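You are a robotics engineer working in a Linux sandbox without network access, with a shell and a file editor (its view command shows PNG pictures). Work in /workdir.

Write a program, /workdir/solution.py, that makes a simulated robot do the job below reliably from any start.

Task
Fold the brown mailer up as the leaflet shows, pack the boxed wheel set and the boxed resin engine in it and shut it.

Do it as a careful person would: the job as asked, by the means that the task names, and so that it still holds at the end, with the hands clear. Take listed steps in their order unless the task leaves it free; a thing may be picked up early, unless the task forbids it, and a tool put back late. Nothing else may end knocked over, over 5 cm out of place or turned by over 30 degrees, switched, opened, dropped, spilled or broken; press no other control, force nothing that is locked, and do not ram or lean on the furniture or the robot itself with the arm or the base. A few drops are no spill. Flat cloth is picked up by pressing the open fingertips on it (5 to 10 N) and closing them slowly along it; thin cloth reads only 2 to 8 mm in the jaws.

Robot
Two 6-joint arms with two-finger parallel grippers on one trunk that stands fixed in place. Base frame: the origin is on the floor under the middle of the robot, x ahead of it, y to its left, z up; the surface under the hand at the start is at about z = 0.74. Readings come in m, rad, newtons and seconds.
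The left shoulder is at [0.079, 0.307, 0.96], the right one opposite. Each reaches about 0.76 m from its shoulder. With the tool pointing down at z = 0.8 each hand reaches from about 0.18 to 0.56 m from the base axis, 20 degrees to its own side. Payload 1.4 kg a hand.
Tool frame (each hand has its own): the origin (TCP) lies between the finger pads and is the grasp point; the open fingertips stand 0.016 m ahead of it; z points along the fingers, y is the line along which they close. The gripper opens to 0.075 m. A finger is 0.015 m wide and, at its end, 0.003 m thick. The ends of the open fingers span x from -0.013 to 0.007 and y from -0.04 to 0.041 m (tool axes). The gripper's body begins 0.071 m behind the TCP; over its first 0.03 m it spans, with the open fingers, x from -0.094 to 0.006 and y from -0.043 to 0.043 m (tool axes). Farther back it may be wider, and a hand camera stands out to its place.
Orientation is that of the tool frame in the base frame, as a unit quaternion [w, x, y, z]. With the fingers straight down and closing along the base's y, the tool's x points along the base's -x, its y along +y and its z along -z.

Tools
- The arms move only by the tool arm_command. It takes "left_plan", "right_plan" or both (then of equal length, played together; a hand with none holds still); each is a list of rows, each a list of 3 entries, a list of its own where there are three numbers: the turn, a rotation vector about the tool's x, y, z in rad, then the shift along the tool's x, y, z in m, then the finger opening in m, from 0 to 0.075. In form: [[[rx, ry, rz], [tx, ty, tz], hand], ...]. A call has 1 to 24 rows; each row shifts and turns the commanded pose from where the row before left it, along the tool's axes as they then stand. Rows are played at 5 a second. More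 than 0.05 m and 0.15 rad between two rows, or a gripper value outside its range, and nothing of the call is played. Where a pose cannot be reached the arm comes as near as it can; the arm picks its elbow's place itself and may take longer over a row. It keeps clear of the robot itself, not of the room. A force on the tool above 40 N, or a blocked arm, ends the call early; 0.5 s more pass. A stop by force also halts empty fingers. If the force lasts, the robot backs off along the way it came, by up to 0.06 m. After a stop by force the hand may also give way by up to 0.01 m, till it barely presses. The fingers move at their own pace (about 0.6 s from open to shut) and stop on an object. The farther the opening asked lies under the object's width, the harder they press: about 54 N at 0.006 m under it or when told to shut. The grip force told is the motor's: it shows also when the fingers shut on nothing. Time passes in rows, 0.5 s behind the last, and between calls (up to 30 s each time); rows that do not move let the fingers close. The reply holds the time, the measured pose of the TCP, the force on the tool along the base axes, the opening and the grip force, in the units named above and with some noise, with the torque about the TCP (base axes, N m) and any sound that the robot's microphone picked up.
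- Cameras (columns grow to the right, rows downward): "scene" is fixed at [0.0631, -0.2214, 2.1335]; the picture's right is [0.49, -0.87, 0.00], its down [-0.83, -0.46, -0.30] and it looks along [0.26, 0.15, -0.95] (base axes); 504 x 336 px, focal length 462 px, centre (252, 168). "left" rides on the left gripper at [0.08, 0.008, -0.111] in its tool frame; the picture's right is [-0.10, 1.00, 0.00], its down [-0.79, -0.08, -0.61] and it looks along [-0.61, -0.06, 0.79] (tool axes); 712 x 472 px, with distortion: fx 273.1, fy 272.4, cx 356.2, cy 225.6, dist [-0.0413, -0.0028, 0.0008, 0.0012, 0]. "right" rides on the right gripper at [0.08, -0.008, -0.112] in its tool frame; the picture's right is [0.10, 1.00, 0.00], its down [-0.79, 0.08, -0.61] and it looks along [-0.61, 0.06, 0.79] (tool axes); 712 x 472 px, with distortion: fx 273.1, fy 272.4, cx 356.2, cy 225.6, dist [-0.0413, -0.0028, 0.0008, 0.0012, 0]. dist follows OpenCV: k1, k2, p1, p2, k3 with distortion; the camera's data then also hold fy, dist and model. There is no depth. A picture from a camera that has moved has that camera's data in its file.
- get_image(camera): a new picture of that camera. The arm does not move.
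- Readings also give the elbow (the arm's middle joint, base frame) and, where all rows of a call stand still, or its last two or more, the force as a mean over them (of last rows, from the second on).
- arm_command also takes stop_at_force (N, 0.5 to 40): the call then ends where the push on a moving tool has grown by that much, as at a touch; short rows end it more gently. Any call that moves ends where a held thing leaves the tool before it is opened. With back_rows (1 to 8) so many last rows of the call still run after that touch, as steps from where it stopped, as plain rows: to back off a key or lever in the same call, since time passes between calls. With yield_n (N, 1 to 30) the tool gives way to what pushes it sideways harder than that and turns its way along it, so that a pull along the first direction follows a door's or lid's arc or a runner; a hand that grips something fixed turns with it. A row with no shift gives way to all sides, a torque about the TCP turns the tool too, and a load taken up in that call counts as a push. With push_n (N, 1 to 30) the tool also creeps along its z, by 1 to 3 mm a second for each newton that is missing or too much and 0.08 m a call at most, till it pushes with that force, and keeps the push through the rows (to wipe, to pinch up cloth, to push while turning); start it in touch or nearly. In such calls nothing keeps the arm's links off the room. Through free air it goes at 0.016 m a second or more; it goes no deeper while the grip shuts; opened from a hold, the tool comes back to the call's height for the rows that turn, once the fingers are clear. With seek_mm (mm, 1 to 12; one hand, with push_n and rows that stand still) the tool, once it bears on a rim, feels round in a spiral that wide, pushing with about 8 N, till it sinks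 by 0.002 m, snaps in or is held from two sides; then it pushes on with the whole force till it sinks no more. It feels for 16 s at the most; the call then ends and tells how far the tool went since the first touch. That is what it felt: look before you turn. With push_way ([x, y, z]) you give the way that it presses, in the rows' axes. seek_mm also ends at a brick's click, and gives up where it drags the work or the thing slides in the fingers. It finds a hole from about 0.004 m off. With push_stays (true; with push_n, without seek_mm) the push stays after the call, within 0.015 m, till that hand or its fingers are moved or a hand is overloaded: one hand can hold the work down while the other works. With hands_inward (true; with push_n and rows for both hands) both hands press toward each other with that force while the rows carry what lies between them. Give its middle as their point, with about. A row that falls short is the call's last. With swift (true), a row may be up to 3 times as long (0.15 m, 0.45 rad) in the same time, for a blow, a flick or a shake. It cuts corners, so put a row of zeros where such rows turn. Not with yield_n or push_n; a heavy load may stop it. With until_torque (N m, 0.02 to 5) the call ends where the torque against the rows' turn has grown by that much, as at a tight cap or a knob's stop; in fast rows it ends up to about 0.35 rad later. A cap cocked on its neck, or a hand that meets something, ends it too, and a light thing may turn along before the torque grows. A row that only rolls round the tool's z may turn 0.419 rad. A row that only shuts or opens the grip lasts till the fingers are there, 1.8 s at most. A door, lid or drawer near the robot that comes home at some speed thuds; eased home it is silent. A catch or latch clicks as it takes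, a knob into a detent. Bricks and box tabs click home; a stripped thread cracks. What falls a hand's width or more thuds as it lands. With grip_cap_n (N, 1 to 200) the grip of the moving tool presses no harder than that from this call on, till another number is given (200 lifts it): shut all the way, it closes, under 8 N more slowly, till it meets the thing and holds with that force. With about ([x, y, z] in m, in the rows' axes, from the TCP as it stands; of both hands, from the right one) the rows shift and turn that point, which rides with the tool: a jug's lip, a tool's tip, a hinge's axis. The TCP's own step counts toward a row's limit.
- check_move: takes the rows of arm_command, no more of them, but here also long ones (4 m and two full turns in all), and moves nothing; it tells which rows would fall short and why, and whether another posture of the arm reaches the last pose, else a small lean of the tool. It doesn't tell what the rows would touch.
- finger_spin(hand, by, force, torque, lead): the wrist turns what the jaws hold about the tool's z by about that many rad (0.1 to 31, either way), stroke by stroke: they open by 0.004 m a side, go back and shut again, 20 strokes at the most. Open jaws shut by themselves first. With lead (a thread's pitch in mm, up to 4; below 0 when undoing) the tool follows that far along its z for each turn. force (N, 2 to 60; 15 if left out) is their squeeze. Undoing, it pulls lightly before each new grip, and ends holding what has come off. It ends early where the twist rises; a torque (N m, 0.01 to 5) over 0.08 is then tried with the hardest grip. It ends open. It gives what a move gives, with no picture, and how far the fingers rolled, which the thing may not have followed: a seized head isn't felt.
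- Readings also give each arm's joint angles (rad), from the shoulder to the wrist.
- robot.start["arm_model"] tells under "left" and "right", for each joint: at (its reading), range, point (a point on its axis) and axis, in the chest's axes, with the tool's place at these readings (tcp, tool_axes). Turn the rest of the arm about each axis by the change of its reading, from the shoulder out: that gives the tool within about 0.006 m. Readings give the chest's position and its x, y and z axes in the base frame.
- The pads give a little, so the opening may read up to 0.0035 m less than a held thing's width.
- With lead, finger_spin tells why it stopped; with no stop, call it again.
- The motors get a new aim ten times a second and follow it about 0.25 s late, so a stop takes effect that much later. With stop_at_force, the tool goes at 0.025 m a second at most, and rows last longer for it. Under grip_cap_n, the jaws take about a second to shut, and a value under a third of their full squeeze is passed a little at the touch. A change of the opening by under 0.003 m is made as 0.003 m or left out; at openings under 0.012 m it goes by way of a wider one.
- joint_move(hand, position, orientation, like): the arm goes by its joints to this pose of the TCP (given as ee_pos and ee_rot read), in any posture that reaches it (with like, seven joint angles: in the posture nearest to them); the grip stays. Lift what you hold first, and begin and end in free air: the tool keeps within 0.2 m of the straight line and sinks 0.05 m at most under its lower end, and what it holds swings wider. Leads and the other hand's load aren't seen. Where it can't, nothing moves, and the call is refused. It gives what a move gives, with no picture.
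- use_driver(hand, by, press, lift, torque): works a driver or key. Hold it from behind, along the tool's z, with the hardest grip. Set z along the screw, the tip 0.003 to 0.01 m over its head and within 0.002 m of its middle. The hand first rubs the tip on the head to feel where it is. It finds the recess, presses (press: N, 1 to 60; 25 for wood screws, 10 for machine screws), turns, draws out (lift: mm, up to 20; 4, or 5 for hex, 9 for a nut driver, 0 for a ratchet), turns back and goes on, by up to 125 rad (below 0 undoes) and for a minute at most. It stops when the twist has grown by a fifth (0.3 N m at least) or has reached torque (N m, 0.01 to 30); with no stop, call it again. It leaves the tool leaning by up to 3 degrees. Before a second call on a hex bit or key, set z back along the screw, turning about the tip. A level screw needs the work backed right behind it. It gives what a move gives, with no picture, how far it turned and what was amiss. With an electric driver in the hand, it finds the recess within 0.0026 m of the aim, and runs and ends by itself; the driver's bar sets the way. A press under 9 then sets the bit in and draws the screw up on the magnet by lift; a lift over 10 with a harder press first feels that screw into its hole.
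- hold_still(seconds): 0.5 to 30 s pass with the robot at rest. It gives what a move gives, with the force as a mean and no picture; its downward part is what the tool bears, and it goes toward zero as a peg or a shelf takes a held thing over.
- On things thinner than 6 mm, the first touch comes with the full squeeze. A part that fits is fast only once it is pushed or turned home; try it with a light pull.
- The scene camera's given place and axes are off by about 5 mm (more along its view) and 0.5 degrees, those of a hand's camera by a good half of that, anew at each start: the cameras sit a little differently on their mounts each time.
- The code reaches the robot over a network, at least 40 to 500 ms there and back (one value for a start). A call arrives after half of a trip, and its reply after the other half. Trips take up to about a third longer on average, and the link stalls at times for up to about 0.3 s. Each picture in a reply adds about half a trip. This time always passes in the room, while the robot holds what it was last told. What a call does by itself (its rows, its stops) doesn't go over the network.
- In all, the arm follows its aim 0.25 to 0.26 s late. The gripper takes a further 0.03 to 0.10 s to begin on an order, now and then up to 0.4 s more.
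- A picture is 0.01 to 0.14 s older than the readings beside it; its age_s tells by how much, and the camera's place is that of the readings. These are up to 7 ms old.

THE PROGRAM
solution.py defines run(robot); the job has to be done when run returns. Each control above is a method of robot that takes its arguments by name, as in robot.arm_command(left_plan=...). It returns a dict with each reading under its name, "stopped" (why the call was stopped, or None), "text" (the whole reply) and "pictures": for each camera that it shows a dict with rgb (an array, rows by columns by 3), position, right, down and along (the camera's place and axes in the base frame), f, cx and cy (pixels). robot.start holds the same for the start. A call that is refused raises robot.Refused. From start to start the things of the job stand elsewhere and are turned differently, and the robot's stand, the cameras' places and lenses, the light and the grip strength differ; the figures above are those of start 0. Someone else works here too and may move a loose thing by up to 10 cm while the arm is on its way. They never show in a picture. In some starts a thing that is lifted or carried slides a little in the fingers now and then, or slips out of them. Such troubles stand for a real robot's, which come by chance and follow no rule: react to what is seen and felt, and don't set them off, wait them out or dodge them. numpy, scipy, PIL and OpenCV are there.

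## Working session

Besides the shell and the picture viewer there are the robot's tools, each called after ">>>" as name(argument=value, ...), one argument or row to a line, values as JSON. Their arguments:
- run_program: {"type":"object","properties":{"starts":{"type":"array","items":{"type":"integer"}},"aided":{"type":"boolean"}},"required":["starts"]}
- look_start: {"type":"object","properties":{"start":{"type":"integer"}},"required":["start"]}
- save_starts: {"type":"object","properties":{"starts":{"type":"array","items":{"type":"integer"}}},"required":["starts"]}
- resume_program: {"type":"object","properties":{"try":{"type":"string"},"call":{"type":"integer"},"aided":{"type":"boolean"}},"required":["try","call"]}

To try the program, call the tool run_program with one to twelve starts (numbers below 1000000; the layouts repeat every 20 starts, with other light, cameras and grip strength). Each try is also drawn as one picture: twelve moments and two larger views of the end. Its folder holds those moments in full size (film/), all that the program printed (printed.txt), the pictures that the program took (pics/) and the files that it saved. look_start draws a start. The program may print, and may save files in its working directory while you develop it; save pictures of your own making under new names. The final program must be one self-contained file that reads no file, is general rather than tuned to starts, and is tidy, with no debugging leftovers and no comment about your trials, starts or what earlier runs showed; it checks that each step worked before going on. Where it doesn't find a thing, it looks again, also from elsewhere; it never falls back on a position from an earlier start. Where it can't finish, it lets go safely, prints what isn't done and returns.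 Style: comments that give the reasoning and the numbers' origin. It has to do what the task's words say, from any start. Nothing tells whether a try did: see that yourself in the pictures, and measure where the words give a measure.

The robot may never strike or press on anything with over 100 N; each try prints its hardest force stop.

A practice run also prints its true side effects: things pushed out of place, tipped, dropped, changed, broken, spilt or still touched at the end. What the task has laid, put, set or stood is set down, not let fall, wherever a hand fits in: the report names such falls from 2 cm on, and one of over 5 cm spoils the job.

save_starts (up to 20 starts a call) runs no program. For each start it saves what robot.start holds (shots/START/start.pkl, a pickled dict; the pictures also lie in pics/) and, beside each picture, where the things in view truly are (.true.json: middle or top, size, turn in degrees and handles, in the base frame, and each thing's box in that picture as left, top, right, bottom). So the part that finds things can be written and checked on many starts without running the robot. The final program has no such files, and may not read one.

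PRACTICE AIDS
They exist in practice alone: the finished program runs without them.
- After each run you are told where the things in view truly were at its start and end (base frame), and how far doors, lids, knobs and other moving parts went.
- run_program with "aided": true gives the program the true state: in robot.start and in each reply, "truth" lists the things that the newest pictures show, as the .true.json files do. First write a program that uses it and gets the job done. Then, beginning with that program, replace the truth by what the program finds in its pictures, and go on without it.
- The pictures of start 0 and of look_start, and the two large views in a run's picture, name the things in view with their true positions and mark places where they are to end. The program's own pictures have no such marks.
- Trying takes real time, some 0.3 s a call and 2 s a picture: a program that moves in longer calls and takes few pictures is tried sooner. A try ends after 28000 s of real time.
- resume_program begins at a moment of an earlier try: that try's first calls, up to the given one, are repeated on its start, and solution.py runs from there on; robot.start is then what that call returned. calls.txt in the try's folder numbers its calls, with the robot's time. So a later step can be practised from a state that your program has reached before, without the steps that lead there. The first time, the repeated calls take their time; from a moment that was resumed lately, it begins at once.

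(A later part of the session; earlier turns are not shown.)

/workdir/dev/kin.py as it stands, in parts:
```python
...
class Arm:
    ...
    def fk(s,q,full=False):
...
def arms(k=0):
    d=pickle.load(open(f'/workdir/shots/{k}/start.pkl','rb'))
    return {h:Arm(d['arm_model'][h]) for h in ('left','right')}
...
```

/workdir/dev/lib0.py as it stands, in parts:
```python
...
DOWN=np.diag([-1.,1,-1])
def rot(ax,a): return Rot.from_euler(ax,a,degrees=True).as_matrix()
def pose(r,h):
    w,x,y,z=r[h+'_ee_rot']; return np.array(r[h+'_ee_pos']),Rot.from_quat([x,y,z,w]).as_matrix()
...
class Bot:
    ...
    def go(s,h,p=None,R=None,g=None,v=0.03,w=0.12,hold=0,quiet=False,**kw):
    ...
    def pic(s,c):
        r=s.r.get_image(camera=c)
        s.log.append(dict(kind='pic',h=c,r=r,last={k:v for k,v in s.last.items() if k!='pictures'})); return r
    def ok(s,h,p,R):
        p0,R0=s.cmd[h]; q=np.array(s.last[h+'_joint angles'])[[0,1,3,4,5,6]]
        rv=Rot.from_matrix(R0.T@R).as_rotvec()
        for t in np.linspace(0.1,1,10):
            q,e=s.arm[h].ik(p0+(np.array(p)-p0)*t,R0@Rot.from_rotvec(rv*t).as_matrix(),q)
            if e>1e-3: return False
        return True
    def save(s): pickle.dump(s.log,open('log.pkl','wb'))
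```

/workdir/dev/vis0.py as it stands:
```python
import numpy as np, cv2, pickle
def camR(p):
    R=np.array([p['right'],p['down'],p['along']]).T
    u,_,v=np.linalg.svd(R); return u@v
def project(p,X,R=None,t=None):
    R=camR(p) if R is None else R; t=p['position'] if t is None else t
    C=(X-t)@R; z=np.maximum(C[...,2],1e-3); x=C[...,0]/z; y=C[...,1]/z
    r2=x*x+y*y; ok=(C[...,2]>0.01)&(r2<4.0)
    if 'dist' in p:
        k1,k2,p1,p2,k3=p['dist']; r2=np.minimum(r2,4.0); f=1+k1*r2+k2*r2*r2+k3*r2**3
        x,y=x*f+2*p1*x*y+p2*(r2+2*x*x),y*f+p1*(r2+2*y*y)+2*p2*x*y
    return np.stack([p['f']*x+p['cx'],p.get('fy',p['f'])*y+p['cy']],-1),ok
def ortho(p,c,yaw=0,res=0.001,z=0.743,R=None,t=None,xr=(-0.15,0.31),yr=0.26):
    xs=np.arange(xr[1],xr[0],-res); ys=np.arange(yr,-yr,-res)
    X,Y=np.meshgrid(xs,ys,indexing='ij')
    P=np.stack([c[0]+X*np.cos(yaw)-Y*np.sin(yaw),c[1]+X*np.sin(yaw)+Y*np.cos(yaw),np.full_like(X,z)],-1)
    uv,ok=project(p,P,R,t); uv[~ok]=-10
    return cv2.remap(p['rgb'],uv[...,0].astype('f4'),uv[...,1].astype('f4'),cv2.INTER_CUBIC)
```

```bash
cd /workdir; cat > dev/fit2.py <<'E'
import sys,time; sys.path.insert(0,'dev')
from model0 import *
from kin import *
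from scipy.optimize import least_squares
np.set_printoptions(precision=1,suppress=True,linewidth=200)
F=pickle.load(open('dev/fit1.pkl','rb')); A=arms(16)
def cam(h,f,x):
    p=f[4]; q=np.array(f[5][h+'_joint angles'])[[0,1,3,4,5,6]]
    p0,R0,P,Ax=A[h].fk(q,True)
    # gravity torques
    pts=[(P[1]+P[2])/2,(P[2]+P[3])/2,(P[3]+P[4])/2,P[5]-R0[:,2]*0.02,P[5]+R0[:,2]*0.03]; ms=[1.5,1.0,0.5,0.4,0.6]
    tau=np.array([sum(m*Ax[j]@np.cross(c-P[j],[0,0,-9.8]) for k,(c,m) in enumerate(zip(pts,ms)) if k+1>=j) for j in range(6)])
    p1,R1=A[h].fk(q+x[:6]+x[12:18]*tau)
    Rc=R0.T@camR(p); tc=R0.T@(p['position']-p0)
    pp=dict(p); pp['f']=p['f']*(1+x[18]); pp['fy']=p['fy']*(1+x[18]); pp['cx']=p['cx']+x[19]*273; pp['cy']=p['cy']+x[20]*273; pp['dist']=p['dist']+np.r_[x[21],0,0,0,0]
    Rb=Rot.from_rotvec(x[25:28]).as_matrix(); p1=Rb@(p1-P[0])+P[0]+x[22:25]; R1=Rb@R1
    return pp,R1@Rot.from_rotvec(x[9:12]).as_matrix()@Rc,p1+R1@(tc+x[6:9]),p1,R1,p0,tau
for name,sd in [('off+mount',[.05]*6+[.003]*3+[.005]*3+[1e-6]*6+[1e-6]*4+[1e-6]*6),('+lens',[.05]*6+[.003]*3+[.005]*3+[1e-6]*6+[1e-2]*4+[1e-6]*6),('+comp',[.05]*6+[.003]*3+[.005]*3+[1e-2]*6+[1e-2]*4+[1e-6]*6),('+base',[.05]*6+[.003]*3+[.005]*3+[1e-2]*6+[1e-2]*4+[.003]*3+[.01]*3)]:
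  sd=np.array(sd)
  for h in('right','left'):
    fs=[f for i,f in enumerate(F) if f[0]==h and i!=22]
    def r1(f,x,d=np.zeros(6)):
        pp,R,t,*_=cam(h,f,x); I=f[3]; k=I['wt']>0.3
        return np.einsum('ij,ij->i',project(pp,I['X'][k],Rot.from_rotvec(d[3:]).as_matrix()@R,t+d[:3])[0]-I['uv'][k],I['n'][k])*np.sqrt(I['wt'][k])
    res=lambda x:np.concatenate([r1(f,x*sd) for f in fs]+[x*3])
    s=least_squares(res,np.zeros(28),loss='soft_l1'); x=s.x*sd
    print(name,h,'rms %.3f'%np.sqrt(np.mean(s.fun**2)),'off',np.degrees(x[:6]),'mount',x[6:9]*1000,np.degrees(x[9:12]),'comp',x[12:18]*1000,'lens',x[18]*100,x[19:21]*273,x[21],'base',x[22:25]*1000,np.degrees(x[25:]))
    if name=='+comp':
        for f in fs:
            d=least_squares(lambda d:np.r_[r1(f,x,d),3*d/([.005]*3+[.02]*3)],np.zeros(6),loss='soft_l1').x
            pp,R,t,p1,R1,p0,tau=cam(h,f,x)
            print('   model dtcp',(p1-p0)*1000,'resid tcp',(d[:3]+np.cross(d[3:],p1-t))*1000,np.degrees(d[3:]),'tau',tau,'rms %.2f %.2f'%(r1(f,x).std(),r1(f,x,d).std()))
E
time python3 dev/fit2.py
```

```text
off+mount right rms 1.701 off [ 0.1  0.4  0.4 -0.9  0.3 -0.7] mount [ 0.6  1.6 -5. ] [-0.1 -0.3 -0. ] comp [ 0.  0.  0.  0. -0. -0.] lens -1.8202030335834785e-07 [-0. -0.] -5.384798193044966e-09 base [ 0.  0. -0.] [-0. -0. -0.]
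off+mount left rms 2.148 off [ 0.6 -0.5  1.4 -3.7  0.5  1. ] mount [ 2.8 -5.5 -3.9] [-1.1 -0.6  0.1] comp [-0.  0.  0. -0. -0. -0.] lens -8.3144805797769e-08 [-0. -0.] -2.4293887155755934e-09 base [-0.  0. -0.] [-0.  0.  0.]
+lens right rms 1.637 off [ 0.2  0.4  0.4 -0.8  0.5 -0.3] mount [-1.2  0.2 -1.6] [ 0.2 -0.2 -0. ] comp [ 0.  0.  0.  0. -0.  0.] lens -1.2663288952563971 [-3.6 -1.1] -0.0027049613666571292 base [ 0.  0. -0.] [-0. -0.  0.]
+lens left rms 2.118 off [ 0.7 -0.4  1.3 -3.5  0.7  1. ] mount [ 1.6 -6.4  0.6] [-1.1  0.3  0.1] comp [ 0.  0.  0. -0. -0. -0.] lens -1.0753768712383864 [-1.2 -6.3] -0.0024828471557594638 base [-0. -0. -0.] [-0.  0.  0.]
+comp right rms 1.458 off [ 0.1 -1.2  0.4 -0.4  0.2 -0.6] mount [-0.3  0.4  3.2] [ 0.2 -0.  -0. ] comp [ 0.   1.2  0.2 15.9 18.1 -0. ] lens -0.4337880570762978 [-2.7 -2.1] -0.0021310545683840363 base [ 0.  0. -0.] [ 0. -0.  0.]
   model dtcp [-0.7 -1.1 -0.2] resid tcp [ 1.7 -1.7  1.7] [0.2 0.7 1.2] tau [ 0.  12.6  5.1  0.3  0.2 -0. ] rms 1.86 0.71
   model dtcp [-1.9 -0.8  1.8] resid tcp [-1.3 -1.4 -3.1] [ 1.1  0.1 -0.4] tau [ 0.   8.4  4.9  0.7 -0.1 -0. ] rms 1.33 0.72
   model dtcp [-0.1 -0.9  0.8] resid tcp [-0.3 -1.2 -0.5] [ 0.1 -0.1  0.7] tau [ 0.  10.8  4.6  0.1  0.1  0. ] rms 1.69 0.90
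   model dtcp [-0.3 -0.6  0.9] resid tcp [-1.8 -2.4 -0.7] [ 0.4 -0.3 -1. ] tau [ 0.  12.3  5.2  0.3 -0.  -0. ] rms 2.29 0.83
   model dtcp [-0.2 -0.6  1.2] resid tcp [-0.5  0.6 -1.9] [ 0.3  0.1 -0.2] tau [ 0.  10.7  5.1  0.2 -0.1 -0. ] rms 1.05 0.76
   model dtcp [1.2 0.1 0.2] resid tcp [ 1.6 -0.3 -1.9] [ 0.3 -0.2  0.1] tau [ 0.   9.8  4.5 -0.3 -0.1  0. ] rms 1.40 0.76
   model dtcp [-1.5 -2.   1.5] resid tcp [-0.1  3.1 -0.1] [-0.7 -0.5 -0. ] tau [0.  8.9 5.1 0.7 0.  0. ] rms 1.45 0.74
   model dtcp [-0.1 -1.2  0.8] resid tcp [-0.3 -0.6  0.2] [-0.2 -0.3 -0.2] tau [ 0.  11.5  5.   0.3  0.1  0. ] rms 0.95 0.70
   model dtcp [-0.6 -1.2  0.9] resid tcp [-0.3  1.7 -2.3] [ 0.3 -0.3  0.2] tau [0.  8.4 4.4 0.2 0.2 0. ] rms 1.30 0.79
   model dtcp [-1.  -0.9  2.1] resid tcp [ 0.   0.7 -3.3] [ 0.5  0.2 -0.4] tau [ 0.   5.5  5.1  0.4  0.  -0. ] rms 1.00 0.64
   model dtcp [1.3 0.1 0.1] resid tcp [ 1.4 -0.5  0.2] [0.3 0.2 0.5] tau [ 0.   9.8  4.3 -0.4 -0.1 -0. ] rms 1.19 0.69
   model dtcp [-1.5 -1.7  1.6] resid tcp [-1.1 -0.5 -1.2] [ 0.3 -0.4 -0.2] tau [ 0.   8.8  5.4  0.6 -0.  -0. ] rms 0.87 0.71
   model dtcp [ 2.  -0.1  0.5] resid tcp [-1.8  3.  -1.9] [ 0.4 -0.  -0.3] tau [ 0.  11.   4.3 -0.3  0.1  0. ] rms 1.87 0.74
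   model dtcp [ 0.4 -1.   1.5] resid tcp [ 0.5 -0.3 -0.2] [-0.4 -0.  -0.2] tau [0.  8.6 4.3 0.2 0.1 0. ] rms 0.96 0.70
   model dtcp [-1.  -1.2  0.9] resid tcp [-0.6  0.4 -1.1] [ 0.3 -0.1  0. ] tau [ 0.   9.8  5.2  0.3  0.2 -0. ] rms 0.86 0.71
   model dtcp [-0.4 -0.7  0.7] resid tcp [-2.8 -3.6 -1.4] [ 0.5 -0.1 -1.1] tau [ 0.  12.2  5.2  0.3  0.1 -0. ] rms 2.10 0.80
+comp left rms 1.831 off [ 0.5 -4.6  3.1 -4.4  0.4  0.9] mount [ 0.4 -4.   5.7] [-0.6  0.4  0. ] comp [-0.   3.5  1.2  7.3 61.2 -0. ] lens 0.0647845852226258 [-1.2 -4.6] -0.0018561557919900707 base [-0. -0. -0.] [-0.  0. -0.]
   model dtcp [ 1.3 -6.2  5.4] resid tcp [-4.1  4.3 -0.4] [ 0.  -0.4  1.1] tau [ 0.  12.1  5.3  0.4 -0.1 -0. ] rms 2.00 0.69
   model dtcp [ 0.8 -2.8  5.6] resid tcp [ 0.  -1.1 -0.6] [-0.1 -0.   0. ] tau [ 0.   9.2  5.1  0.5  0.1 -0. ] rms 0.82 0.73
   model dtcp [-0.5 -6.3  6.2] resid tcp [-1.4 -6.1 -1.4] [ 0.5 -0.7 -0.4] tau [ 0.  12.1  5.7  0.8 -0.   0. ] rms 1.97 0.60
   model dtcp [ 0.8 -2.7  5.7] resid tcp [-1.1 -5.5 -1. ] [ 0.4 -0.4 -0.2] tau [ 0.  10.3  4.8  0.4  0.2 -0. ] rms 1.62 0.57
   model dtcp [-2.3 -2.9  8.5] resid tcp [-0.8 -3.9 -0.4] [ 0.7 -0.2  0.7] tau [ 0.   8.   4.4  0.6 -0.1  0. ] rms 1.48 0.67
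   model dtcp [ 2.1 -5.2 -0.7] resid tcp [-0.5 -1.  -1.7] [-0.2 -0.4  0. ] tau [ 0.  10.2  4.8 -0.1 -0.1 -0. ] rms 0.94 0.76
   model dtcp [-0.2 -3.1  6.5] resid tcp [-2.   2.2 -0.1] [-0.5 -0.7 -0.1] tau [ 0.  10.2  5.2  0.6  0.1 -0. ] rms 1.23 0.79
   model dtcp [ 0.5 -6.6  3.7] resid tcp [-3.7  3.2 -0.2] [-0.6 -0.4  1.2] tau [ 0.  12.2  5.1  0.4 -0.2 -0. ] rms 2.96 0.90
   model dtcp [-0.9 -4.   7.8] resid tcp [-1.3 -0.8 -1.1] [-0.1 -0.3  0.9] tau [ 0.  10.1  4.7  0.4 -0.1 -0. ] rms 2.07 0.88
   model dtcp [ 1.6 -4.1  5. ] resid tcp [-2.6  1.2 -0.4] [-0.1 -0.5  0.2] tau [ 0.  10.3  5.5  0.6  0.   0. ] rms 1.08 0.86
   model dtcp [ 0.3 -4.7  6.7] resid tcp [-2.8  4.9  1.3] [-0.4 -1.1  0.4] tau [ 0.  12.1  5.5  0.8  0.  -0. ] rms 2.57 0.86
   model dtcp [ 5.  -6.2  0.2] resid tcp [-3.7  3.8 -2.7] [-1.  -0.8 -0.5] tau [ 0.  11.2  4.9 -0.  -0.1 -0. ] rms 1.95 0.83
   model dtcp [ 1.9 -4.3  5. ] resid tcp [-7.1  4.8  2.1] [-0.4 -0.9  0.6] tau [ 0.  12.4  5.6  0.7  0.1  0. ] rms 2.81 1.00
   model dtcp [ 1.7 -1.6  3.5] resid tcp [ 0.2 -1.3 -1.9] [-0.3 -0.   0.4] tau [0.  9.2 5.  0.2 0.2 0. ] rms 1.00 0.72
   model dtcp [-1.1 -2.9  7.5] resid tcp [-3.5 -9.1 -2.6] [ 0.9 -1.1  0.6] tau [ 0.  10.5  5.1  0.6  0.1 -0. ] rms 2.27 0.51
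+base right rms 1.282 off [ 0.   0.1  0.5  0.   0.5 -0.6] mount [0.1 1.8 1. ] [ 0.1 -0.3 -0. ] comp [ 0.   1.5 -0.9 17.4 32.   0. ] lens 0.14700507151074493 [-0.8 -0.2] -0.0009012709911399273 base [ 0.5  0.9 -4.9] [ 0.9 -1.5  0. ]
+base left rms 1.236 off [-0.2  0.8 -0.1 -4.2  0.7  0.6] mount [-0.2 -1.4  4.1] [-0.2  0.2  0. ] comp [ 0.   0.6  0.2 12.8 24.5 -0. ] lens -0.28080394386558094 [-0.1 -2.4] -0.0012910704432683507 base [-16.2  -0.4   0.3] [-0.5 -1.1  0. ]
real	0m29.952s
user	0m37.901s
sys	0m0.136s
```

```bash
cd /workdir; cat > dev/fit2.py <<'E'
import sys,time; sys.path.insert(0,'dev')
from model0 import *
from kin import *
from scipy.optimize import least_squares
np.set_printoptions(precision=2,suppress=True,linewidth=200)
F=pickle.load(open('dev/fit1.pkl','rb')); A=arms(16)
Q=lambda f:np.array(f[5][f[0]+'_joint angles'])[[0,1,3,4,5,6]]
F=[f+(np.tanh((Q(f)-(Q(F[i-1]) if i%16 else A[f[0]].q0))/0.02),) for i,f in enumerate(F)]
def cam(h,f,x,dq=0):
    p=f[4]; q=Q(f)
    p0,R0,P,Ax=A[h].fk(q,True)
    pts=[(P[1]+P[2])/2,(P[2]+P[3])/2,(P[3]+P[4])/2,P[5]-R0[:,2]*0.02,P[5]+R0[:,2]*0.03]; ms=[1.5,1.0,0.5,0.4,0.6]
    tau=np.array([sum(m*Ax[j]@np.cross(c-P[j],[0,0,-9.8]) for k,(c,m) in enumerate(zip(pts,ms)) if k+1>=j) for j in range(6)])
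    p1,R1=A[h].fk(q+x[:6]+x[12:18]*tau+x[28:34]*f[6]+x[34:40]*np.tanh(tau/0.05)+dq)
    Rc=R0.T@camR(p); tc=R0.T@(p['position']-p0)
    pp=dict(p); pp['f']=p['f']*(1+x[18]); pp['fy']=p['fy']*(1+x[18]); pp['cx']=p['cx']+x[19]*273; pp['cy']=p['cy']+x[20]*273; pp['dist']=p['dist']+np.r_[x[21],0,0,0,0]
    Rb=Rot.from_rotvec(x[25:28]).as_matrix(); p1=Rb@(p1-P[0])+P[0]+x[22:25]; R1=Rb@R1
    return pp,R1@Rot.from_rotvec(x[9:12]).as_matrix()@Rc,p1+R1@(tc+x[6:9]),p1,R1,p0,tau
Z=[1e-6]
for name,sd in [('base',[.05]*6+[.003]*3+[.005]*3+Z*6+Z*4+[.02]*3+Z*3+Z*12),('+comp',[.05]*6+[.003]*3+[.005]*3+[1e-2]*6+Z*4+[.02]*3+[.01]*3+Z*12),('+bl',[.05]*6+[.003]*3+[.005]*3+[1e-2]*6+Z*4+[.02]*3+[.01]*3+[.01]*6+Z*3+[.01]*2+Z)]:
  sd=np.array(sd)
  for h in('right','left'):
    fs=[f for i,f in enumerate(F) if f[0]==h and i!=22]
    def r1(f,x,d=np.zeros(6)):
        pp,R,t,*_=cam(h,f,x,d); I=f[3]; k=I['wt']>0.3
        return np.einsum('ij,ij->i',project(pp,I['X'][k],R,t)[0]-I['uv'][k],I['n'][k])*np.sqrt(I['wt'][k])
    res=lambda x:np.concatenate([r1(f,x*sd) for f in fs]+[x*3])
    s=least_squares(res,np.zeros(40),loss='soft_l1'); x=s.x*sd
    print(name,h,'rms %.3f'%np.sqrt(np.mean(s.fun**2)),'off',np.degrees(x[:6]),'mount',x[6:9]*1000,np.degrees(x[9:12]),'comp',x[12:18]*1000,'base',x[22:25]*1000,np.degrees(x[25:28]),'bl',np.degrees(x[28:34]),np.degrees(x[37:39]))
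    if name=='+bl':
        for f in fs:
            d=least_squares(lambda d:np.r_[r1(f,x,d),3*d/.005],np.zeros(6),loss='soft_l1').x
            pp,R,t,p1,R1,p0,tau=cam(h,f,x)
            print('   model dtcp',np.round((p1-p0)*1000,1),'resid tcp',np.round((cam(h,f,x,d)[3]-p1)*1000,1),np.degrees(d),'rms %.2f %.2f'%(r1(f,x).std(),r1(f,x,d).std()))
E
time python3 dev/fit2.py
```

```text
base right rms 1.638 off [-0.09  0.04  0.12 -0.27  0.29 -0.76] mount [ 0.91  1.81 -5.69] [-0.03 -0.37 -0.05] comp [ 0.  0.  0.  0. -0. -0.] base [-0.54  1.83 -4.62] [-0. -0. -0.] bl [-0.  0. -0.  0.  0. -0.] [ 0. -0.]
base left rms 1.373 off [-0.12  0.31 -0.13 -3.96  0.54  0.6 ] mount [ 0.98 -2.41 -2.52] [-0.35 -0.14  0.02] comp [-0.  0.  0.  0. -0.  0.] base [-13.67   0.24  -1.34] [ 0. -0.  0.] bl [-0.  0.  0. -0.  0. -0.] [ 0. -0.]
+comp right rms 1.284 off [ 0.04  0.21  0.42 -0.02  0.47 -0.67] mount [-0.08  2.28  0.92] [ 0.08 -0.35 -0.03] comp [-0.    1.41 -0.69 17.11 32.78 -0.  ] base [ 0.48  0.8  -4.79] [ 0.94 -1.55  0.  ] bl [-0.  0. -0.  0.  0. -0.] [0. 0.]
+comp left rms 1.228 off [-0.19  0.42  0.14 -4.14  0.68  0.58] mount [-0.23 -1.02  2.28] [-0.08 -0.1   0.01] comp [ 0.    0.99 -0.34 13.17 20.88 -0.  ] base [-16.04  -0.11  -1.99] [-0.59 -1.2   0.01] bl [-0. -0.  0.  0. -0. -0.] [0. 0.]
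+bl right rms 1.050 off [-0.15  0.73  0.29 -0.66  0.19 -0.82] mount [-0.71  2.65  0.67] [ 0.14 -0.46 -0.02] comp [-0.    0.71  1.57  2.7  22.22 -0.  ] base [ 0.36  0.96 -2.46] [ 0.79 -1.55 -0.  ] bl [-0.06 -0.08 -0.11 -0.05  0.12 -0.26] [0.31 0.18]
   model dtcp [-1.8 -2.6 -1.5] resid tcp [-0.5 -0.1  1.8] [-0.02 -0.15 -0.1   0.28 -0.21 -0.66] rms 1.74 0.93
   model dtcp [-1.8 -1.9 -0.4] resid tcp [ 0.1 -0.4 -1.5] [-0.21  0.11  0.1  -0.21 -0.48  0.05] rms 0.94 0.76
   model dtcp [-1.7 -2.1 -0.8] resid tcp [-0.3 -0.3  0.2] [ 0.01 -0.05  0.04  0.02 -0.   -0.4 ] rms 1.20 0.82
   model dtcp [-0.5 -2.8 -0.5] resid tcp [-0.1 -1.3 -0.7] [-0.18 -0.01  0.14 -0.08 -0.1   0.35] rms 1.45 0.91
   model dtcp [-1.  -1.1 -1.3] resid tcp [-0.5 -0.2 -0.3] [-0.06  0.03  0.01  0.09 -0.06  0.28] rms 0.84 0.64
   model dtcp [ 1.4 -0.6 -2.3] resid tcp [ 0.3 -0.5 -0. ] [-0.09 -0.   -0.   -0.03  0.03 -0.05] rms 0.85 0.74
   model dtcp [-0.3 -3.2 -0.6] resid tcp [-0.3  1.5  0.4] [ 0.26  0.05 -0.13  0.04  0.2  -0.19] rms 1.13 0.73
   model dtcp [-0.2 -2.7 -1. ] resid tcp [ 0.2 -0.8  0.3] [-0.13 -0.05  0.02  0.05 -0.04  0.16] rms 1.05 0.75
   model dtcp [-2.5 -0.3 -1.7] resid tcp [ 0.4  0.3 -0.4] [ 0.1  -0.02  0.09 -0.27  0.06 -0.08] rms 0.83 0.72
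   model dtcp [-1.3 -2.2 -1.1] resid tcp [ 0.4  0.6 -0.5] [ 0.01  0.16 -0.07 -0.06 -0.13 -0.09] rms 0.79 0.69
   model dtcp [ 0.4 -0.9 -1.9] resid tcp [ 0.4 -0.4  0.8] [-0.04 -0.06 -0.12  0.04 -0.01 -0.59] rms 1.25 0.69
   model dtcp [-1.4 -2.3 -1. ] resid tcp [-0.5 -0.7  0.4] [-0.03 -0.17  0.15  0.04  0.   -0.1 ] rms 0.89 0.80
   model dtcp [ 1.2  0.4 -1.7] resid tcp [-0.6  1.4 -1.2] [ 0.14  0.18 -0.02 -0.06 -0.17  0.14] rms 1.11 0.72
   model dtcp [ 0.9 -2.9 -0.9] resid tcp [ 0.2 -0.1  0.1] [-0.03  0.08 -0.17  0.17  0.03  0.1 ] rms 0.69 0.60
   model dtcp [-2.6 -1.4 -2.2] resid tcp [ 0.1 -0.4  0.3] [-0.05 -0.04 -0.02  0.03  0.02 -0.08] rms 0.71 0.68
   model dtcp [-0.8 -3.  -1. ] resid tcp [-0.1 -0.8 -1.2] [-0.14  0.01  0.25 -0.26 -0.2   0.3 ] rms 1.07 0.83
+bl left rms 1.032 off [-0.14  1.78 -0.61 -4.17  0.52  0.56] mount [-0.74 -0.43  1.98] [-0.16 -0.08 -0.01] comp [ 0.    0.23 -0.18  4.26  6.25  0.  ] base [-18.42   1.47  -1.02] [-0.65 -1.45  0.  ] bl [-0.14  0.04 -0.    0.01 -0.1  -0.12] [0.32 0.07]
   model dtcp [-4.4 -2.   4.5] resid tcp [-0.3  0.7 -1.7] [-0.07  0.15  0.02  0.03 -0.11  0.23] rms 0.88 0.69
   model dtcp [-1.4 -3.6  3.6] resid tcp [ 0.1 -1.  -0.4] [ 0.09  0.12 -0.08 -0.09  0.    0.28] rms 0.83 0.68
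   model dtcp [-5.2 -6.2  5.6] resid tcp [-0.1 -4.7 -3.2] [ 0.37  0.52 -0.04 -0.83  0.03 -0.21] rms 1.85 0.63
   model dtcp [-3.  -7.1  1.9] resid tcp [-0.1 -1.2  0.3] [ 0.21  0.09 -0.28  0.17  0.25 -0.01] rms 0.85 0.61
   model dtcp [-5.2 -7.9  5.2] resid tcp [0.7 1.2 0.1] [-0.22 -0.07  0.08 -0.01 -0.1  -0.2 ] rms 1.04 0.70
   model dtcp [-0.9 -7.3 -5.6] resid tcp [-0.   0.2  0.3] [-0.04 -0.02 -0.03  0.07 -0.03  0.02] rms 0.71 0.70
   model dtcp [-1.5 -3.3  4.5] resid tcp [-0.5 -0.4  0.5] [ 0.07 -0.06 -0.02  0.08 -0.04 -0.29] rms 0.95 0.67
   model dtcp [-4.7 -3.   1.7] resid tcp [ 0.2  0.1 -0.3] [-0.15 -0.03 -0.04  0.   -0.45  0.19] rms 1.08 0.83
   model dtcp [-3.3 -4.9  4.9] resid tcp [ 0.   0.9 -0.8] [-0.24 -0.08  0.24 -0.21 -0.47 -0.01] rms 1.29 0.93
   model dtcp [-2.  -3.4  3.9] resid tcp [-0.3 -0.2 -0.1] [ 0.07 -0.    0.03  0.01  0.14  0.15] rms 0.82 0.77
   model dtcp [-2.8 -2.2  5.8] resid tcp [-0.2  1.1  0.7] [-0.04 -0.24  0.29 -0.06  0.17  0.03] rms 1.14 0.91
   model dtcp [-0.7 -4.9 -3.7] resid tcp [0.6 0.3 0.1] [-0.01  0.01 -0.06 -0.1   0.04 -0.44] rms 1.00 0.82
   model dtcp [-3.3 -2.4  4.5] resid tcp [-0.9  0.9  0.9] [-0.05 -0.23  0.17  0.23  0.02  0.02] rms 1.18 0.93
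   model dtcp [-0.6 -2.4  1. ] resid tcp [ 0.3 -0.5 -1.1] [-0.03  0.17  0.03 -0.24 -0.18  0.04] rms 0.82 0.73
   model dtcp [-4.7 -8.3  3.5] resid tcp [-0.7 -1.5 -0.8] [ 0.23  0.22 -0.17 -0.07  0.19  0.1 ] rms 0.81 0.57
real	0m29.767s
user	0m35.352s
sys	0m0.172s
```

```bash
cd /workdir; python3 - <<'E'
import sys; sys.path.insert(0,'dev')
from vis0 import *
from lib0 import pose
rows=[]
for h in('left','right'):
  r=[]
  for k in range(0,6):
    d=pickle.load(open(f'shots/{k}/start.pkl','rb')); p=d['pictures'][h]
    t,R=pose(d,h)
    im=cv2.resize(p['rgb'][165:255,250:460],None,fx=3,fy=3,interpolation=cv2.INTER_CUBIC)
    for y in(-.0375,.0375):
        for x in(0,):
            uv=project(p,t+R@[x,y,0.016])[0]; cv2.circle(im,(int((uv[0]-250+.5)*3),int((uv[1]-165+.5)*3)),2,(255,0,0),-1)
    r.append(im[:190])
    if k<2: print(h,R.T@(p['position']-t),(R.T@camR(p)).round(4).tolist())
  rows.append(np.vstack(r))
cv2.imwrite('v/a.png',np.hstack(rows)[...,::-1])
E
```

```text
left [ 0.0793  0.0076 -0.1111] [[-0.1003, -0.7858, -0.6103], [0.995, -0.0797, -0.0609], [-0.0008, -0.6133, 0.7899]]
left [ 0.0809  0.0084 -0.1114] [[-0.0988, -0.786, -0.6102], [0.9951, -0.0788, -0.0597], [-0.0012, -0.6131, 0.79]]
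right [ 0.0813 -0.0072 -0.1117] [[0.0949, -0.786, -0.611], [0.9955, 0.0746, 0.0587], [-0.0006, -0.6138, 0.7895]]
right [ 0.0789 -0.0091 -0.1119] [[0.0982, -0.7862, -0.6101], [0.9952, 0.0773, 0.0605], [-0.0004, -0.6131, 0.79]]
```

View /workdir/v/a.png

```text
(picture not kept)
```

```bash
cd /workdir; python3 - <<'E'
import sys; sys.path.insert(0,'dev')
from vis0 import *
from lib0 import pose
from scipy.optimize import least_squares
def tip(p,uv):
    u,v=int(uv[0]),int(uv[1]); K=4
    g=cv2.resize(p['rgb'][v-16:v+24,u-20:u+20,0].astype('f4'),None,fx=K,fy=K,interpolation=cv2.INTER_LINEAR)
    lo=np.percentile(g,3); hi=np.median(g[:6*K])
    if np.percentile(g[:6*K],2)<0.7*hi or hi<110: return None
    n,lab,st,_=cv2.connectedComponentsWithStats((g<(lo+hi)/2).astype('u1'))
    k=1+np.argmax(st[1:,4]); ys,xs=np.nonzero(lab==k); m=ys<ys.min()+3*K
    if st[k,4]>0.35*g.size: return None
    return np.array([u-20+(xs[m].mean()+.5)/K-.5,v-16+(ys[m].mean()+.5)/K-.5-1.7])
for h in('left','right'):
  O=[]
  for k in range(20):
    d=pickle.load(open(f'shots/{k}/start.pkl','rb')); p=d['pictures'][h]
    t,R=pose(d,h)
    uv=[tip(p,project(p,t+R@[.004,y,0.016])[0]) for y in(-.04,.04)]
    if any(u is None for u in uv): continue
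    f=lambda x:np.concatenate([project(p,t+R@([0,y,0]+x))[0]-u for y,u in zip((-.0398,.0398),uv)])
    s=least_squares(f,[.004,0,.016]); O.append(np.r_[s.x*1000,np.ravel(uv),np.linalg.norm(uv[0]-uv[1]),R.T@(p['position']-t)*1000])
  O=np.array(O); print(h,len(O),O.mean(0).round(1),O.std(0).round(1))
E
cat > dev/e2.py <<'E'
def run(robot):
    b=Bot(robot)
    m=[t for t in robot.start['truth'] if t['name']=='brown mailer'][0]
    c=np.array(m['centre']); yaw=m['yaw']+90; Rm=rot('z',yaw)
    for h,sg in(('right',-1),('left',1)):
        b.go(h,[0.28,sg*0.27,0.95],rot('z',-sg*60)@DOWN,quiet=True)
    for h in('left','right'): b.pic(h)
    for h,sg in(('right',-1),('left',1)):
        b.go(h,[0.3,sg*0.42,0.95],DOWN,g=0,quiet=True)
    b.pic('scene')
    for h,sg in(('right',-1),('left',1)):
        for (x,y,z,az,tilt,side) in[(0.03,0.08,0.19,50,0,0),(0.0,0.02,0.12,10,25,0),(0.06,0.14,0.09,90,35,0),(0.08,0.02,0.10,120,5,0),(0.02,-0.02,0.10,60,-15,0),(0.06,0.05,0.08,45,15,25)]:
            p=c+Rm@[x,sg*y,z]; R=Rm@rot('z',-sg*az)@rot('y',-tilt)@rot('x',sg*side)@DOWN
            if not b.ok(h,p,R): print('skip',h,az); continue
            r=b.go(h,p,R,quiet=True)
            if any('out of reach' in k for k in r): b.cmd[h]=pose(r,h); print('short',h,az)
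            b.pic(h)
        b.go(h,[0.35,sg*0.25,0.92],DOWN,quiet=True)
        b.go(h,[0.3,sg*0.42,0.95],DOWN,quiet=True)
    if abs(c[0]-0.316)<0.001:
        b.go('right',[0.36,-0.02,0.80],DOWN,g=0.04)
        for az,tilt in[(90,35),(50,35)]:
            R=rot('z',-az)@rot('y',-tilt)@DOWN
            b.go('left',np.array([0.38,-0.02,0.93])-rot('z',-az)@[0.16,0,0],R,g=0.075); b.pic('left')
        R=rot('z',-90)@rot('y',-65)@DOWN
        b.go('left',[0.38,0.12,0.85],R,g=0.075); b.pic('left')
        b.go('right',None,rot('z',90)@DOWN,g=0.0); b.pic('left')
        b.pic('scene')
    b.save()
E
cat dev/lib0.py dev/e2.py > solution.py
```

```text
left 12 [   4.5   -0.7   17.1  283.2  197.5  428.9  185.3  146.3   80.     7.4 -111.2] [1.4 2.1 3.7 3.5 3.4 3.5 3.4 3.2 0.8 0.9 0.1]
right 14 [   5.2    0.3   16.7  283.   183.7  429.1  196.3  146.6   79.8   -7.6 -111.8] [2.7 2.1 2.6 3.6 2.5 2.9 2.5 3.  1.2 1.2 0.2]
```

>>> run_program(
  starts=[12,3,5,15],
  aided=true,
)

```text
start 12: the program crashed; ended at 0 s after 1 calls; force stops 0; side effects: none; picture: runs/005_start12/film.png
truly, at the start (base frame, m): brown mailer middle [0.316, 0.052, 0.741], turned -81.0 degrees; boxed wheel set middle [0.509, 0.297, 0.749], turned 158.0 degrees; brown mailer inside top [0.32, 0.053, 0.743], turned -81.0 degrees; boxed resin engine middle [0.502, -0.194, 0.749], turned -144.0 degrees; brown mailer right inner wall middle [0.347, -0.139, 0.741], turned to 0.0 degrees (shut 90.0, open 0.0); brown mailer left inner wall middle [0.286, 0.244, 0.741], turned to 0.0 degrees (shut 90.0, open 0.0); brown mailer left wall top middle [0.291, 0.21, 0.741], turned to 0.0 degrees (shut 90.0, open 0.0); brown mailer right wall top middle [0.341, -0.106, 0.741],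 turned to 0.0 degrees (shut 90.0, open 0.0); brown mailer right front ear middle [0.249, -0.075, 0.741], turned to -0.0 degrees (shut 90.0, open 0.0); brown mailer left outer wall middle [0.297, 0.176, 0.741], turned to -0.0 degrees (shut 90.0, open 0.0); brown mailer right outer wall middle [0.336, -0.071, 0.741], turned to -0.0 degrees (shut 90.0, open 0.0); brown mailer left front ear middle [0.213, 0.152, 0.741], turned to -0.0 degrees (shut 90.0, open 0.0); brown mailer left back ear middle [0.384, 0.179, 0.741], turned to 0.0 degrees (shut 90.0, open 0.0)
truly, at the end (base frame, m): brown mailer middle [0.316, 0.052, 0.741], turned -81.0 degrees; boxed wheel set middle [0.509, 0.297, 0.749], turned 158.0 degrees; brown mailer inside top [0.32, 0.053, 0.743], turned -81.0 degrees; boxed resin engine middle [0.502, -0.194, 0.749], turned -144.0 degrees; brown mailer right inner wall middle [0.347, -0.139, 0.741], turned to 0.0 degrees (shut 90.0, open 0.0); brown mailer left inner wall middle [0.286, 0.244, 0.741], turned to 0.0 degrees (shut 90.0, open 0.0); brown mailer left wall top middle [0.291, 0.21, 0.741], turned to 0.0 degrees (shut 90.0, open 0.0); brown mailer right wall top middle [0.341, -0.106, 0.741], turned to 0.0 degrees (shut 90.0, open 0.0); brown mailer right front ear middle [0.249, -0.075, 0.741], turned to -0.0 degrees (shut 90.0, open 0.0); brown mailer left outer wall middle [0.297, 0.176, 0.741], turned to -0.0 degrees (shut 90.0, open 0.0); brown mailer right outer wall middle [0.336, -0.071, 0.741], turned to -0.0 degrees (shut 90.0, open 0.0); brown mailer left front ear middle [0.213, 0.152, 0.741], turned to -0.0 degrees (shut 90.0, open 0.0); brown mailer left back ear middle [0.384, 0.179, 0.741], turned to 0.0 degrees (shut 90.0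, open 0.0)
truly, parts that move: brown mailer right inner wall turns from 90 (shut) to 0 (open) degrees: 0 at the start, 0 to 0 on the way, 0 at the end; brown mailer left inner wall turns from 90 (shut) to 0 (open) degrees: 0 at the start, 0 to 0 on the way, 0 at the end; brown mailer left wall top turns from 90 (shut) to 0 (open) degrees: 0 at the start, 0 to 0 on the way, 0 at the end; brown mailer right wall top turns from 90 (shut) to 0 (open) degrees: 0 at the start, 0 to 0 on the way, 0 at the end; brown mailer right front ear turns from 90 (shut) to 0 (open) degrees: -0 at the start, -0 to -0 on the way, -0 at the end; brown mailer left outer wall turns from 90 (shut) to 0 (open) degrees: -0 at the start, -0 to -0 on the way, -0 at the end; brown mailer right outer wall turns from 90 (shut) to 0 (open) degrees: -0 at the start, -0 to -0 on the way, -0 at the end; brown mailer left front ear turns from 90 (shut) to 0 (open) degrees: -0 at the start, -0 to -0 on the way, -0 at the end
Traceback (most recent call last):
  File "solution.py", line 78, in run
    b.go(h,[0.28,sg*0.27,0.95],rot('z',-sg*60)@DOWN,quiet=True)
    ~~~~^^^^^^^^^^^^^^^^^^^^^^^^^^^^^^^^^^^^^^^^^^^^^^^^^^^^^^^
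  File "solution.py", line 52, in go
    r=s.r.arm_command(**{h+'_plan':rows[i:i+24]},**kw)
Refused: 0.0751 is not a number from 0 to 0.075

start 3: the program ran to its end; ended at 42 s after 27 calls; force stops 0; side effects: none; picture: runs/005_start3/film.png
truly, at the start (base frame, m): brown mailer middle [0.384, -0.044, 0.741], turned -118.0 degrees; boxed wheel set middle [0.58, 0.222, 0.749], turned -167.0 degrees; brown mailer inside top [0.387, -0.046, 0.743], turned -118.0 degrees; boxed resin engine middle [0.573, -0.329, 0.749], turned 27.0 degrees; brown mailer right inner wall middle [0.293, -0.216, 0.741], turned to 0.0 degrees (shut 90.0, open 0.0); brown mailer right wall top middle [0.309, -0.186, 0.741], turned to 0.0 degrees (shut 90.0, open 0.0); brown mailer left front ear middle [0.361, 0.098, 0.741], turned to -0.0 degrees (shut 90.0, open 0.0); brown mailer right back ear middle [0.407, -0.186, 0.741], turned to 0.0 degrees (shut 90.0, open 0.0); brown mailer right lid wing middle [0.489, -0.219, 0.741], turned to 0.0 degrees (shut 90.0, open 0.0); brown mailer left inner wall middle [0.474, 0.128, 0.741], turned to 0.0 degrees (shut 90.0, open 0.0); brown mailer right outer wall middle [0.325, -0.155, 0.741], turned to -0.0 degrees (shut 90.0, open 0.0)
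truly, at the end (base frame, m): brown mailer middle [0.384, -0.044, 0.741], turned -118.0 degrees; boxed wheel set middle [0.58, 0.222, 0.749], turned -167.0 degrees; brown mailer inside top [0.387, -0.046, 0.743], turned -118.0 degrees; boxed resin engine middle [0.573, -0.329, 0.749], turned 27.0 degrees; brown mailer right inner wall middle [0.293, -0.216, 0.741], turned to 0.0 degrees (shut 90.0, open 0.0); brown mailer right wall top middle [0.309, -0.186, 0.741], turned to 0.0 degrees (shut 90.0, open 0.0); brown mailer right back ear middle [0.407, -0.186, 0.741], turned to 0.0 degrees (shut 90.0, open 0.0); brown mailer right outer wall middle [0.325, -0.155, 0.741], turned to -0.0 degrees (shut 90.0, open 0.0); brown mailer right lid wing middle [0.489, -0.219, 0.741], turned to 0.0 degrees (shut 90.0, open 0.0); brown mailer right front ear middle [0.253, -0.106, 0.741], turned to -0.0 degrees (shut 90.0, open 0.0); brown mailer left front ear middle [0.361, 0.098, 0.741], turned to -0.0 degrees (shut 90.0, open 0.0); brown mailer left inner wall middle [0.474, 0.128, 0.741], turned to 0.0 degrees (shut 90.0, open 0.0); brown mailer left wall top middle [0.458, 0.097, 0.741], turned to 0.0 degrees (shut 90.0, open 0.0); brown mailer back wall middle [0.462, -0.085, 0.741], turned to -0.0 degrees (shut 90.0, open 0.0); folded blue t-shirt middle [0.61, 0.653, 0.771], turned -89.0 degrees; brown mailer lid middle [0.538, -0.125, 0.741], turned to -0.0 degrees (shut 90.0, open 0.0)
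truly, parts that move: brown mailer right inner wall turns from 90 (shut) to 0 (open) degrees: 0 at the start, 0 to 0 on the way, 0 at the end; brown mailer right wall top turns from 90 (shut) to 0 (open) degrees: 0 at the start, 0 to 0 on the way, 0 at the end; brown mailer left front ear turns from 90 (shut) to 0 (open) degrees: -0 at the start, -0 to -0 on the way, -0 at the end; brown mailer right back ear turns from 90 (shut) to 0 (open) degrees: 0 at the start, 0 to 0 on the way, 0 at the end; brown mailer right lid wing turns from 90 (shut) to 0 (open) degrees: 0 at the start, 0 to 0 on the way, 0 at the end; brown mailer left inner wall turns from 90 (shut) to 0 (open) degrees: 0 at the start, 0 to 0 on the way, 0 at the end; brown mailer right outer wall turns from 90 (shut) to 0 (open) degrees: -0 at the start, -0 to -0 on the way, -0 at the end; brown mailer right front ear turns from 90 (shut) to 0 (open) degrees: -0 at the start, -0 to -0 on the way, -0 at the end
skip right 60
skip left 50
skip left 120
skip left 60

start 5: the program ran to its end; ended at 44 s after 27 calls; force stops 0; side effects: none; picture: runs/005_start5/film.png
truly, at the start (base frame, m): brown mailer middle [0.344, -0.164, 0.741], turned -91.0 degrees; boxed wheel set middle [0.575, 0.11, 0.749], turned 26.0 degrees; brown mailer inside top [0.348, -0.164, 0.743], turned -91.0 degrees; boxed resin engine middle [0.493, -0.431, 0.749], turned 103.0 degrees; brown mailer right inner wall middle [0.341, -0.358, 0.741], turned to 0.0 degrees (shut 90.0, open 0.0); folded blue t-shirt middle [0.56, 0.553, 0.771], turned -89.0 degrees; brown mailer right wall top middle [0.341, -0.324, 0.741], turned to 0.0 degrees (shut 90.0, open 0.0); folded blue t-shirt middle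 [0.563, 0.557, 0.75], turned -91.0 degrees; brown mailer right front ear middle [0.255, -0.278, 0.741], turned to -0.0 degrees (shut 90.0, open 0.0); brown mailer right outer wall middle [0.342, -0.289, 0.741], turned to -0.0 degrees (shut 90.0, open 0.0); brown mailer left inner wall middle [0.346, 0.03, 0.741], turned to 0.0 degrees (shut 90.0, open 0.0); brown mailer right back ear middle [0.429, -0.28, 0.741], turned to 0.0 degrees (shut 90.0, open 0.0); brown mailer left wall top middle [0.346, -0.004, 0.741], turned to 0.0 degrees (shut 90.0, open 0.0)
truly, at the end (base frame, m): brown mailer middle [0.344, -0.164, 0.741], turned -91.0 degrees; boxed wheel set middle [0.575, 0.11, 0.749], turned 26.0 degrees; brown mailer inside top [0.348, -0.164, 0.743], turned -91.0 degrees; boxed resin engine middle [0.493, -0.431, 0.749], turned 103.0 degrees; brown mailer right inner wall middle [0.341, -0.358, 0.741], turned to 0.0 degrees (shut 90.0, open 0.0); brown mailer right wall top middle [0.341, -0.324, 0.741], turned to 0.0 degrees (shut 90.0, open 0.0); brown mailer right outer wall middle [0.342, -0.289, 0.741], turned to -0.0 degrees (shut 90.0, open 0.0); brown mailer right front ear middle [0.255, -0.278, 0.741], turned to -0.0 degrees (shut 90.0, open 0.0); brown mailer right back ear middle [0.429, -0.28, 0.741], turned to 0.0 degrees (shut 90.0, open 0.0); brown mailer front wall middle [0.256, -0.163, 0.741], turned to 0.0 degrees (shut 90.0, open 0.0); brown mailer right lid wing middle [0.517, -0.272, 0.741], turned to 0.0 degrees (shut 90.0, open 0.0); folded blue t-shirt middle [0.56, 0.553, 0.771], turned -89.0 degrees; brown mailer back wall middle [0.432, -0.165, 0.741], turned to -0.0 degrees (shut 90.0, open 0.0); folded blue t-shirt middle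 [0.563, 0.557, 0.75], turned -91.0 degrees; brown mailer lid middle [0.518, -0.167, 0.741], turned to -0.0 degrees (shut 90.0, open 0.0); brown mailer left front ear middle [0.259, -0.048, 0.741], turned to -0.0 degrees (shut 90.0, open 0.0)
truly, parts that move: brown mailer right inner wall turns from 90 (shut) to 0 (open) degrees: 0 at the start, 0 to 0 on the way, 0 at the end; brown mailer right wall top turns from 90 (shut) to 0 (open) degrees: 0 at the start, 0 to 0 on the way, 0 at the end; brown mailer right front ear turns from 90 (shut) to 0 (open) degrees: -0 at the start, -0 to -0 on the way, -0 at the end; brown mailer right outer wall turns from 90 (shut) to 0 (open) degrees: -0 at the start, -0 to -0 on the way, -0 at the end; brown mailer left inner wall turns from 90 (shut) to 0 (open) degrees: 0 at the start, 0 to 0 on the way, 0 at the end; brown mailer right back ear turns from 90 (shut) to 0 (open) degrees: 0 at the start, 0 to 0 on the way, 0 at the end; brown mailer left wall top turns from 90 (shut) to 0 (open) degrees: 0 at the start, 0 to 0 on the way, 0 at the end; brown mailer front wall turns from 90 (shut) to 0 (open) degrees: 0 at the start, 0 to 0 on the way, 0 at the end
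skip left 50
skip left 120
skip left 60
skip left 45

start 15: the program ran to its end; ended at 46 s after 27 calls; force stops 0; side effects: none; picture: runs/005_start15/film.png
truly, at the start (base frame, m): brown mailer middle [0.307, 0.154, 0.741], turned -110.0 degrees; boxed wheel set middle [0.502, 0.341, 0.749], turned 119.0 degrees; brown mailer inside top [0.311, 0.152, 0.743], turned -110.0 degrees; boxed resin engine middle [0.457, -0.259, 0.749], turned 113.0 degrees; brown mailer left front ear middle [0.264, 0.291, 0.741], turned to -0.0 degrees (shut 90.0, open 0.0); brown mailer left inner wall middle [0.372, 0.336, 0.741], turned to 0.0 degrees (shut 90.0, open 0.0); brown mailer left wall top middle [0.361, 0.304, 0.741], turned to 0.0 degrees (shut 90.0, open 0.0); brown mailer left outer wall middle [0.349, 0.271, 0.741], turned to -0.0 degrees (shut 90.0, open 0.0); brown mailer front wall middle [0.225, 0.183, 0.741], turned to 0.0 degrees (shut 90.0, open 0.0); brown mailer left back ear middle [0.427, 0.233, 0.741], turned to 0.0 degrees (shut 90.0, open 0.0)
truly, at the end (base frame, m): brown mailer middle [0.307, 0.154, 0.741], turned -110.0 degrees; boxed wheel set middle [0.502, 0.341, 0.749], turned 119.0 degrees; brown mailer inside top [0.311, 0.152, 0.743], turned -110.0 degrees; boxed resin engine middle [0.457, -0.259, 0.749], turned 113.0 degrees; brown mailer left inner wall middle [0.372, 0.336, 0.741], turned to 0.0 degrees (shut 90.0, open 0.0); brown mailer left wall top middle [0.361, 0.304, 0.741], turned to 0.0 degrees (shut 90.0, open 0.0); brown mailer left front ear middle [0.264, 0.291, 0.741], turned to -0.0 degrees (shut 90.0, open 0.0); brown mailer left outer wall middle [0.349, 0.271, 0.741], turned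 to -0.0 degrees (shut 90.0, open 0.0); brown mailer left back ear middle [0.427, 0.233, 0.741], turned to 0.0 degrees (shut 90.0, open 0.0); brown mailer front wall middle [0.225, 0.183, 0.741], turned to 0.0 degrees (shut 90.0, open 0.0); brown mailer left lid wing middle [0.507, 0.194, 0.741], turned to 0.0 degrees (shut 90.0, open 0.0); brown mailer back wall middle [0.39, 0.124, 0.741], turned to -0.0 degrees (shut 90.0, open 0.0); brown mailer right front ear middle [0.187, 0.074, 0.741], turned to -0.0 degrees (shut 90.0, open 0.0); brown mailer lid middle [0.472, 0.095, 0.741], turned to -0.0 degrees (shut 90.0, open 0.0); folded blue t-shirt middle [0.51, 0.753, 0.771], turned -89.0 degrees; brown mailer right outer wall middle [0.265, 0.036, 0.741], turned to -0.0 degrees (shut 90.0, open 0.0)
truly, parts that move: brown mailer left front ear turns from 90 (shut) to 0 (open) degrees: -0 at the start, -0 to -0 on the way, -0 at the end; brown mailer left inner wall turns from 90 (shut) to 0 (open) degrees: 0 at the start, 0 to 0 on the way, 0 at the end; brown mailer left wall top turns from 90 (shut) to 0 (open) degrees: 0 at the start, 0 to 0 on the way, 0 at the end; brown mailer left outer wall turns from 90 (shut) to 0 (open) degrees: -0 at the start, -0 to -0 on the way, -0 at the end; brown mailer front wall turns from 90 (shut) to 0 (open) degrees: 0 at the start, 0 to 0 on the way, 0 at the end; brown mailer left back ear turns from 90 (shut) to 0 (open) degrees: 0 at the start, 0 to 0 on the way, 0 at the end; brown mailer right inner wall turns from 90 (shut) to 0 (open) degrees: 0 at the start, 0 to 0 on the way, 0 at the end; brown mailer right wall top turns from 90 (shut) to 0 (open) degrees: 0 at the start, 0 to 0 on the way, 0 at the end
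skip right 50
skip right 120
skip right 60
skip left 90
```

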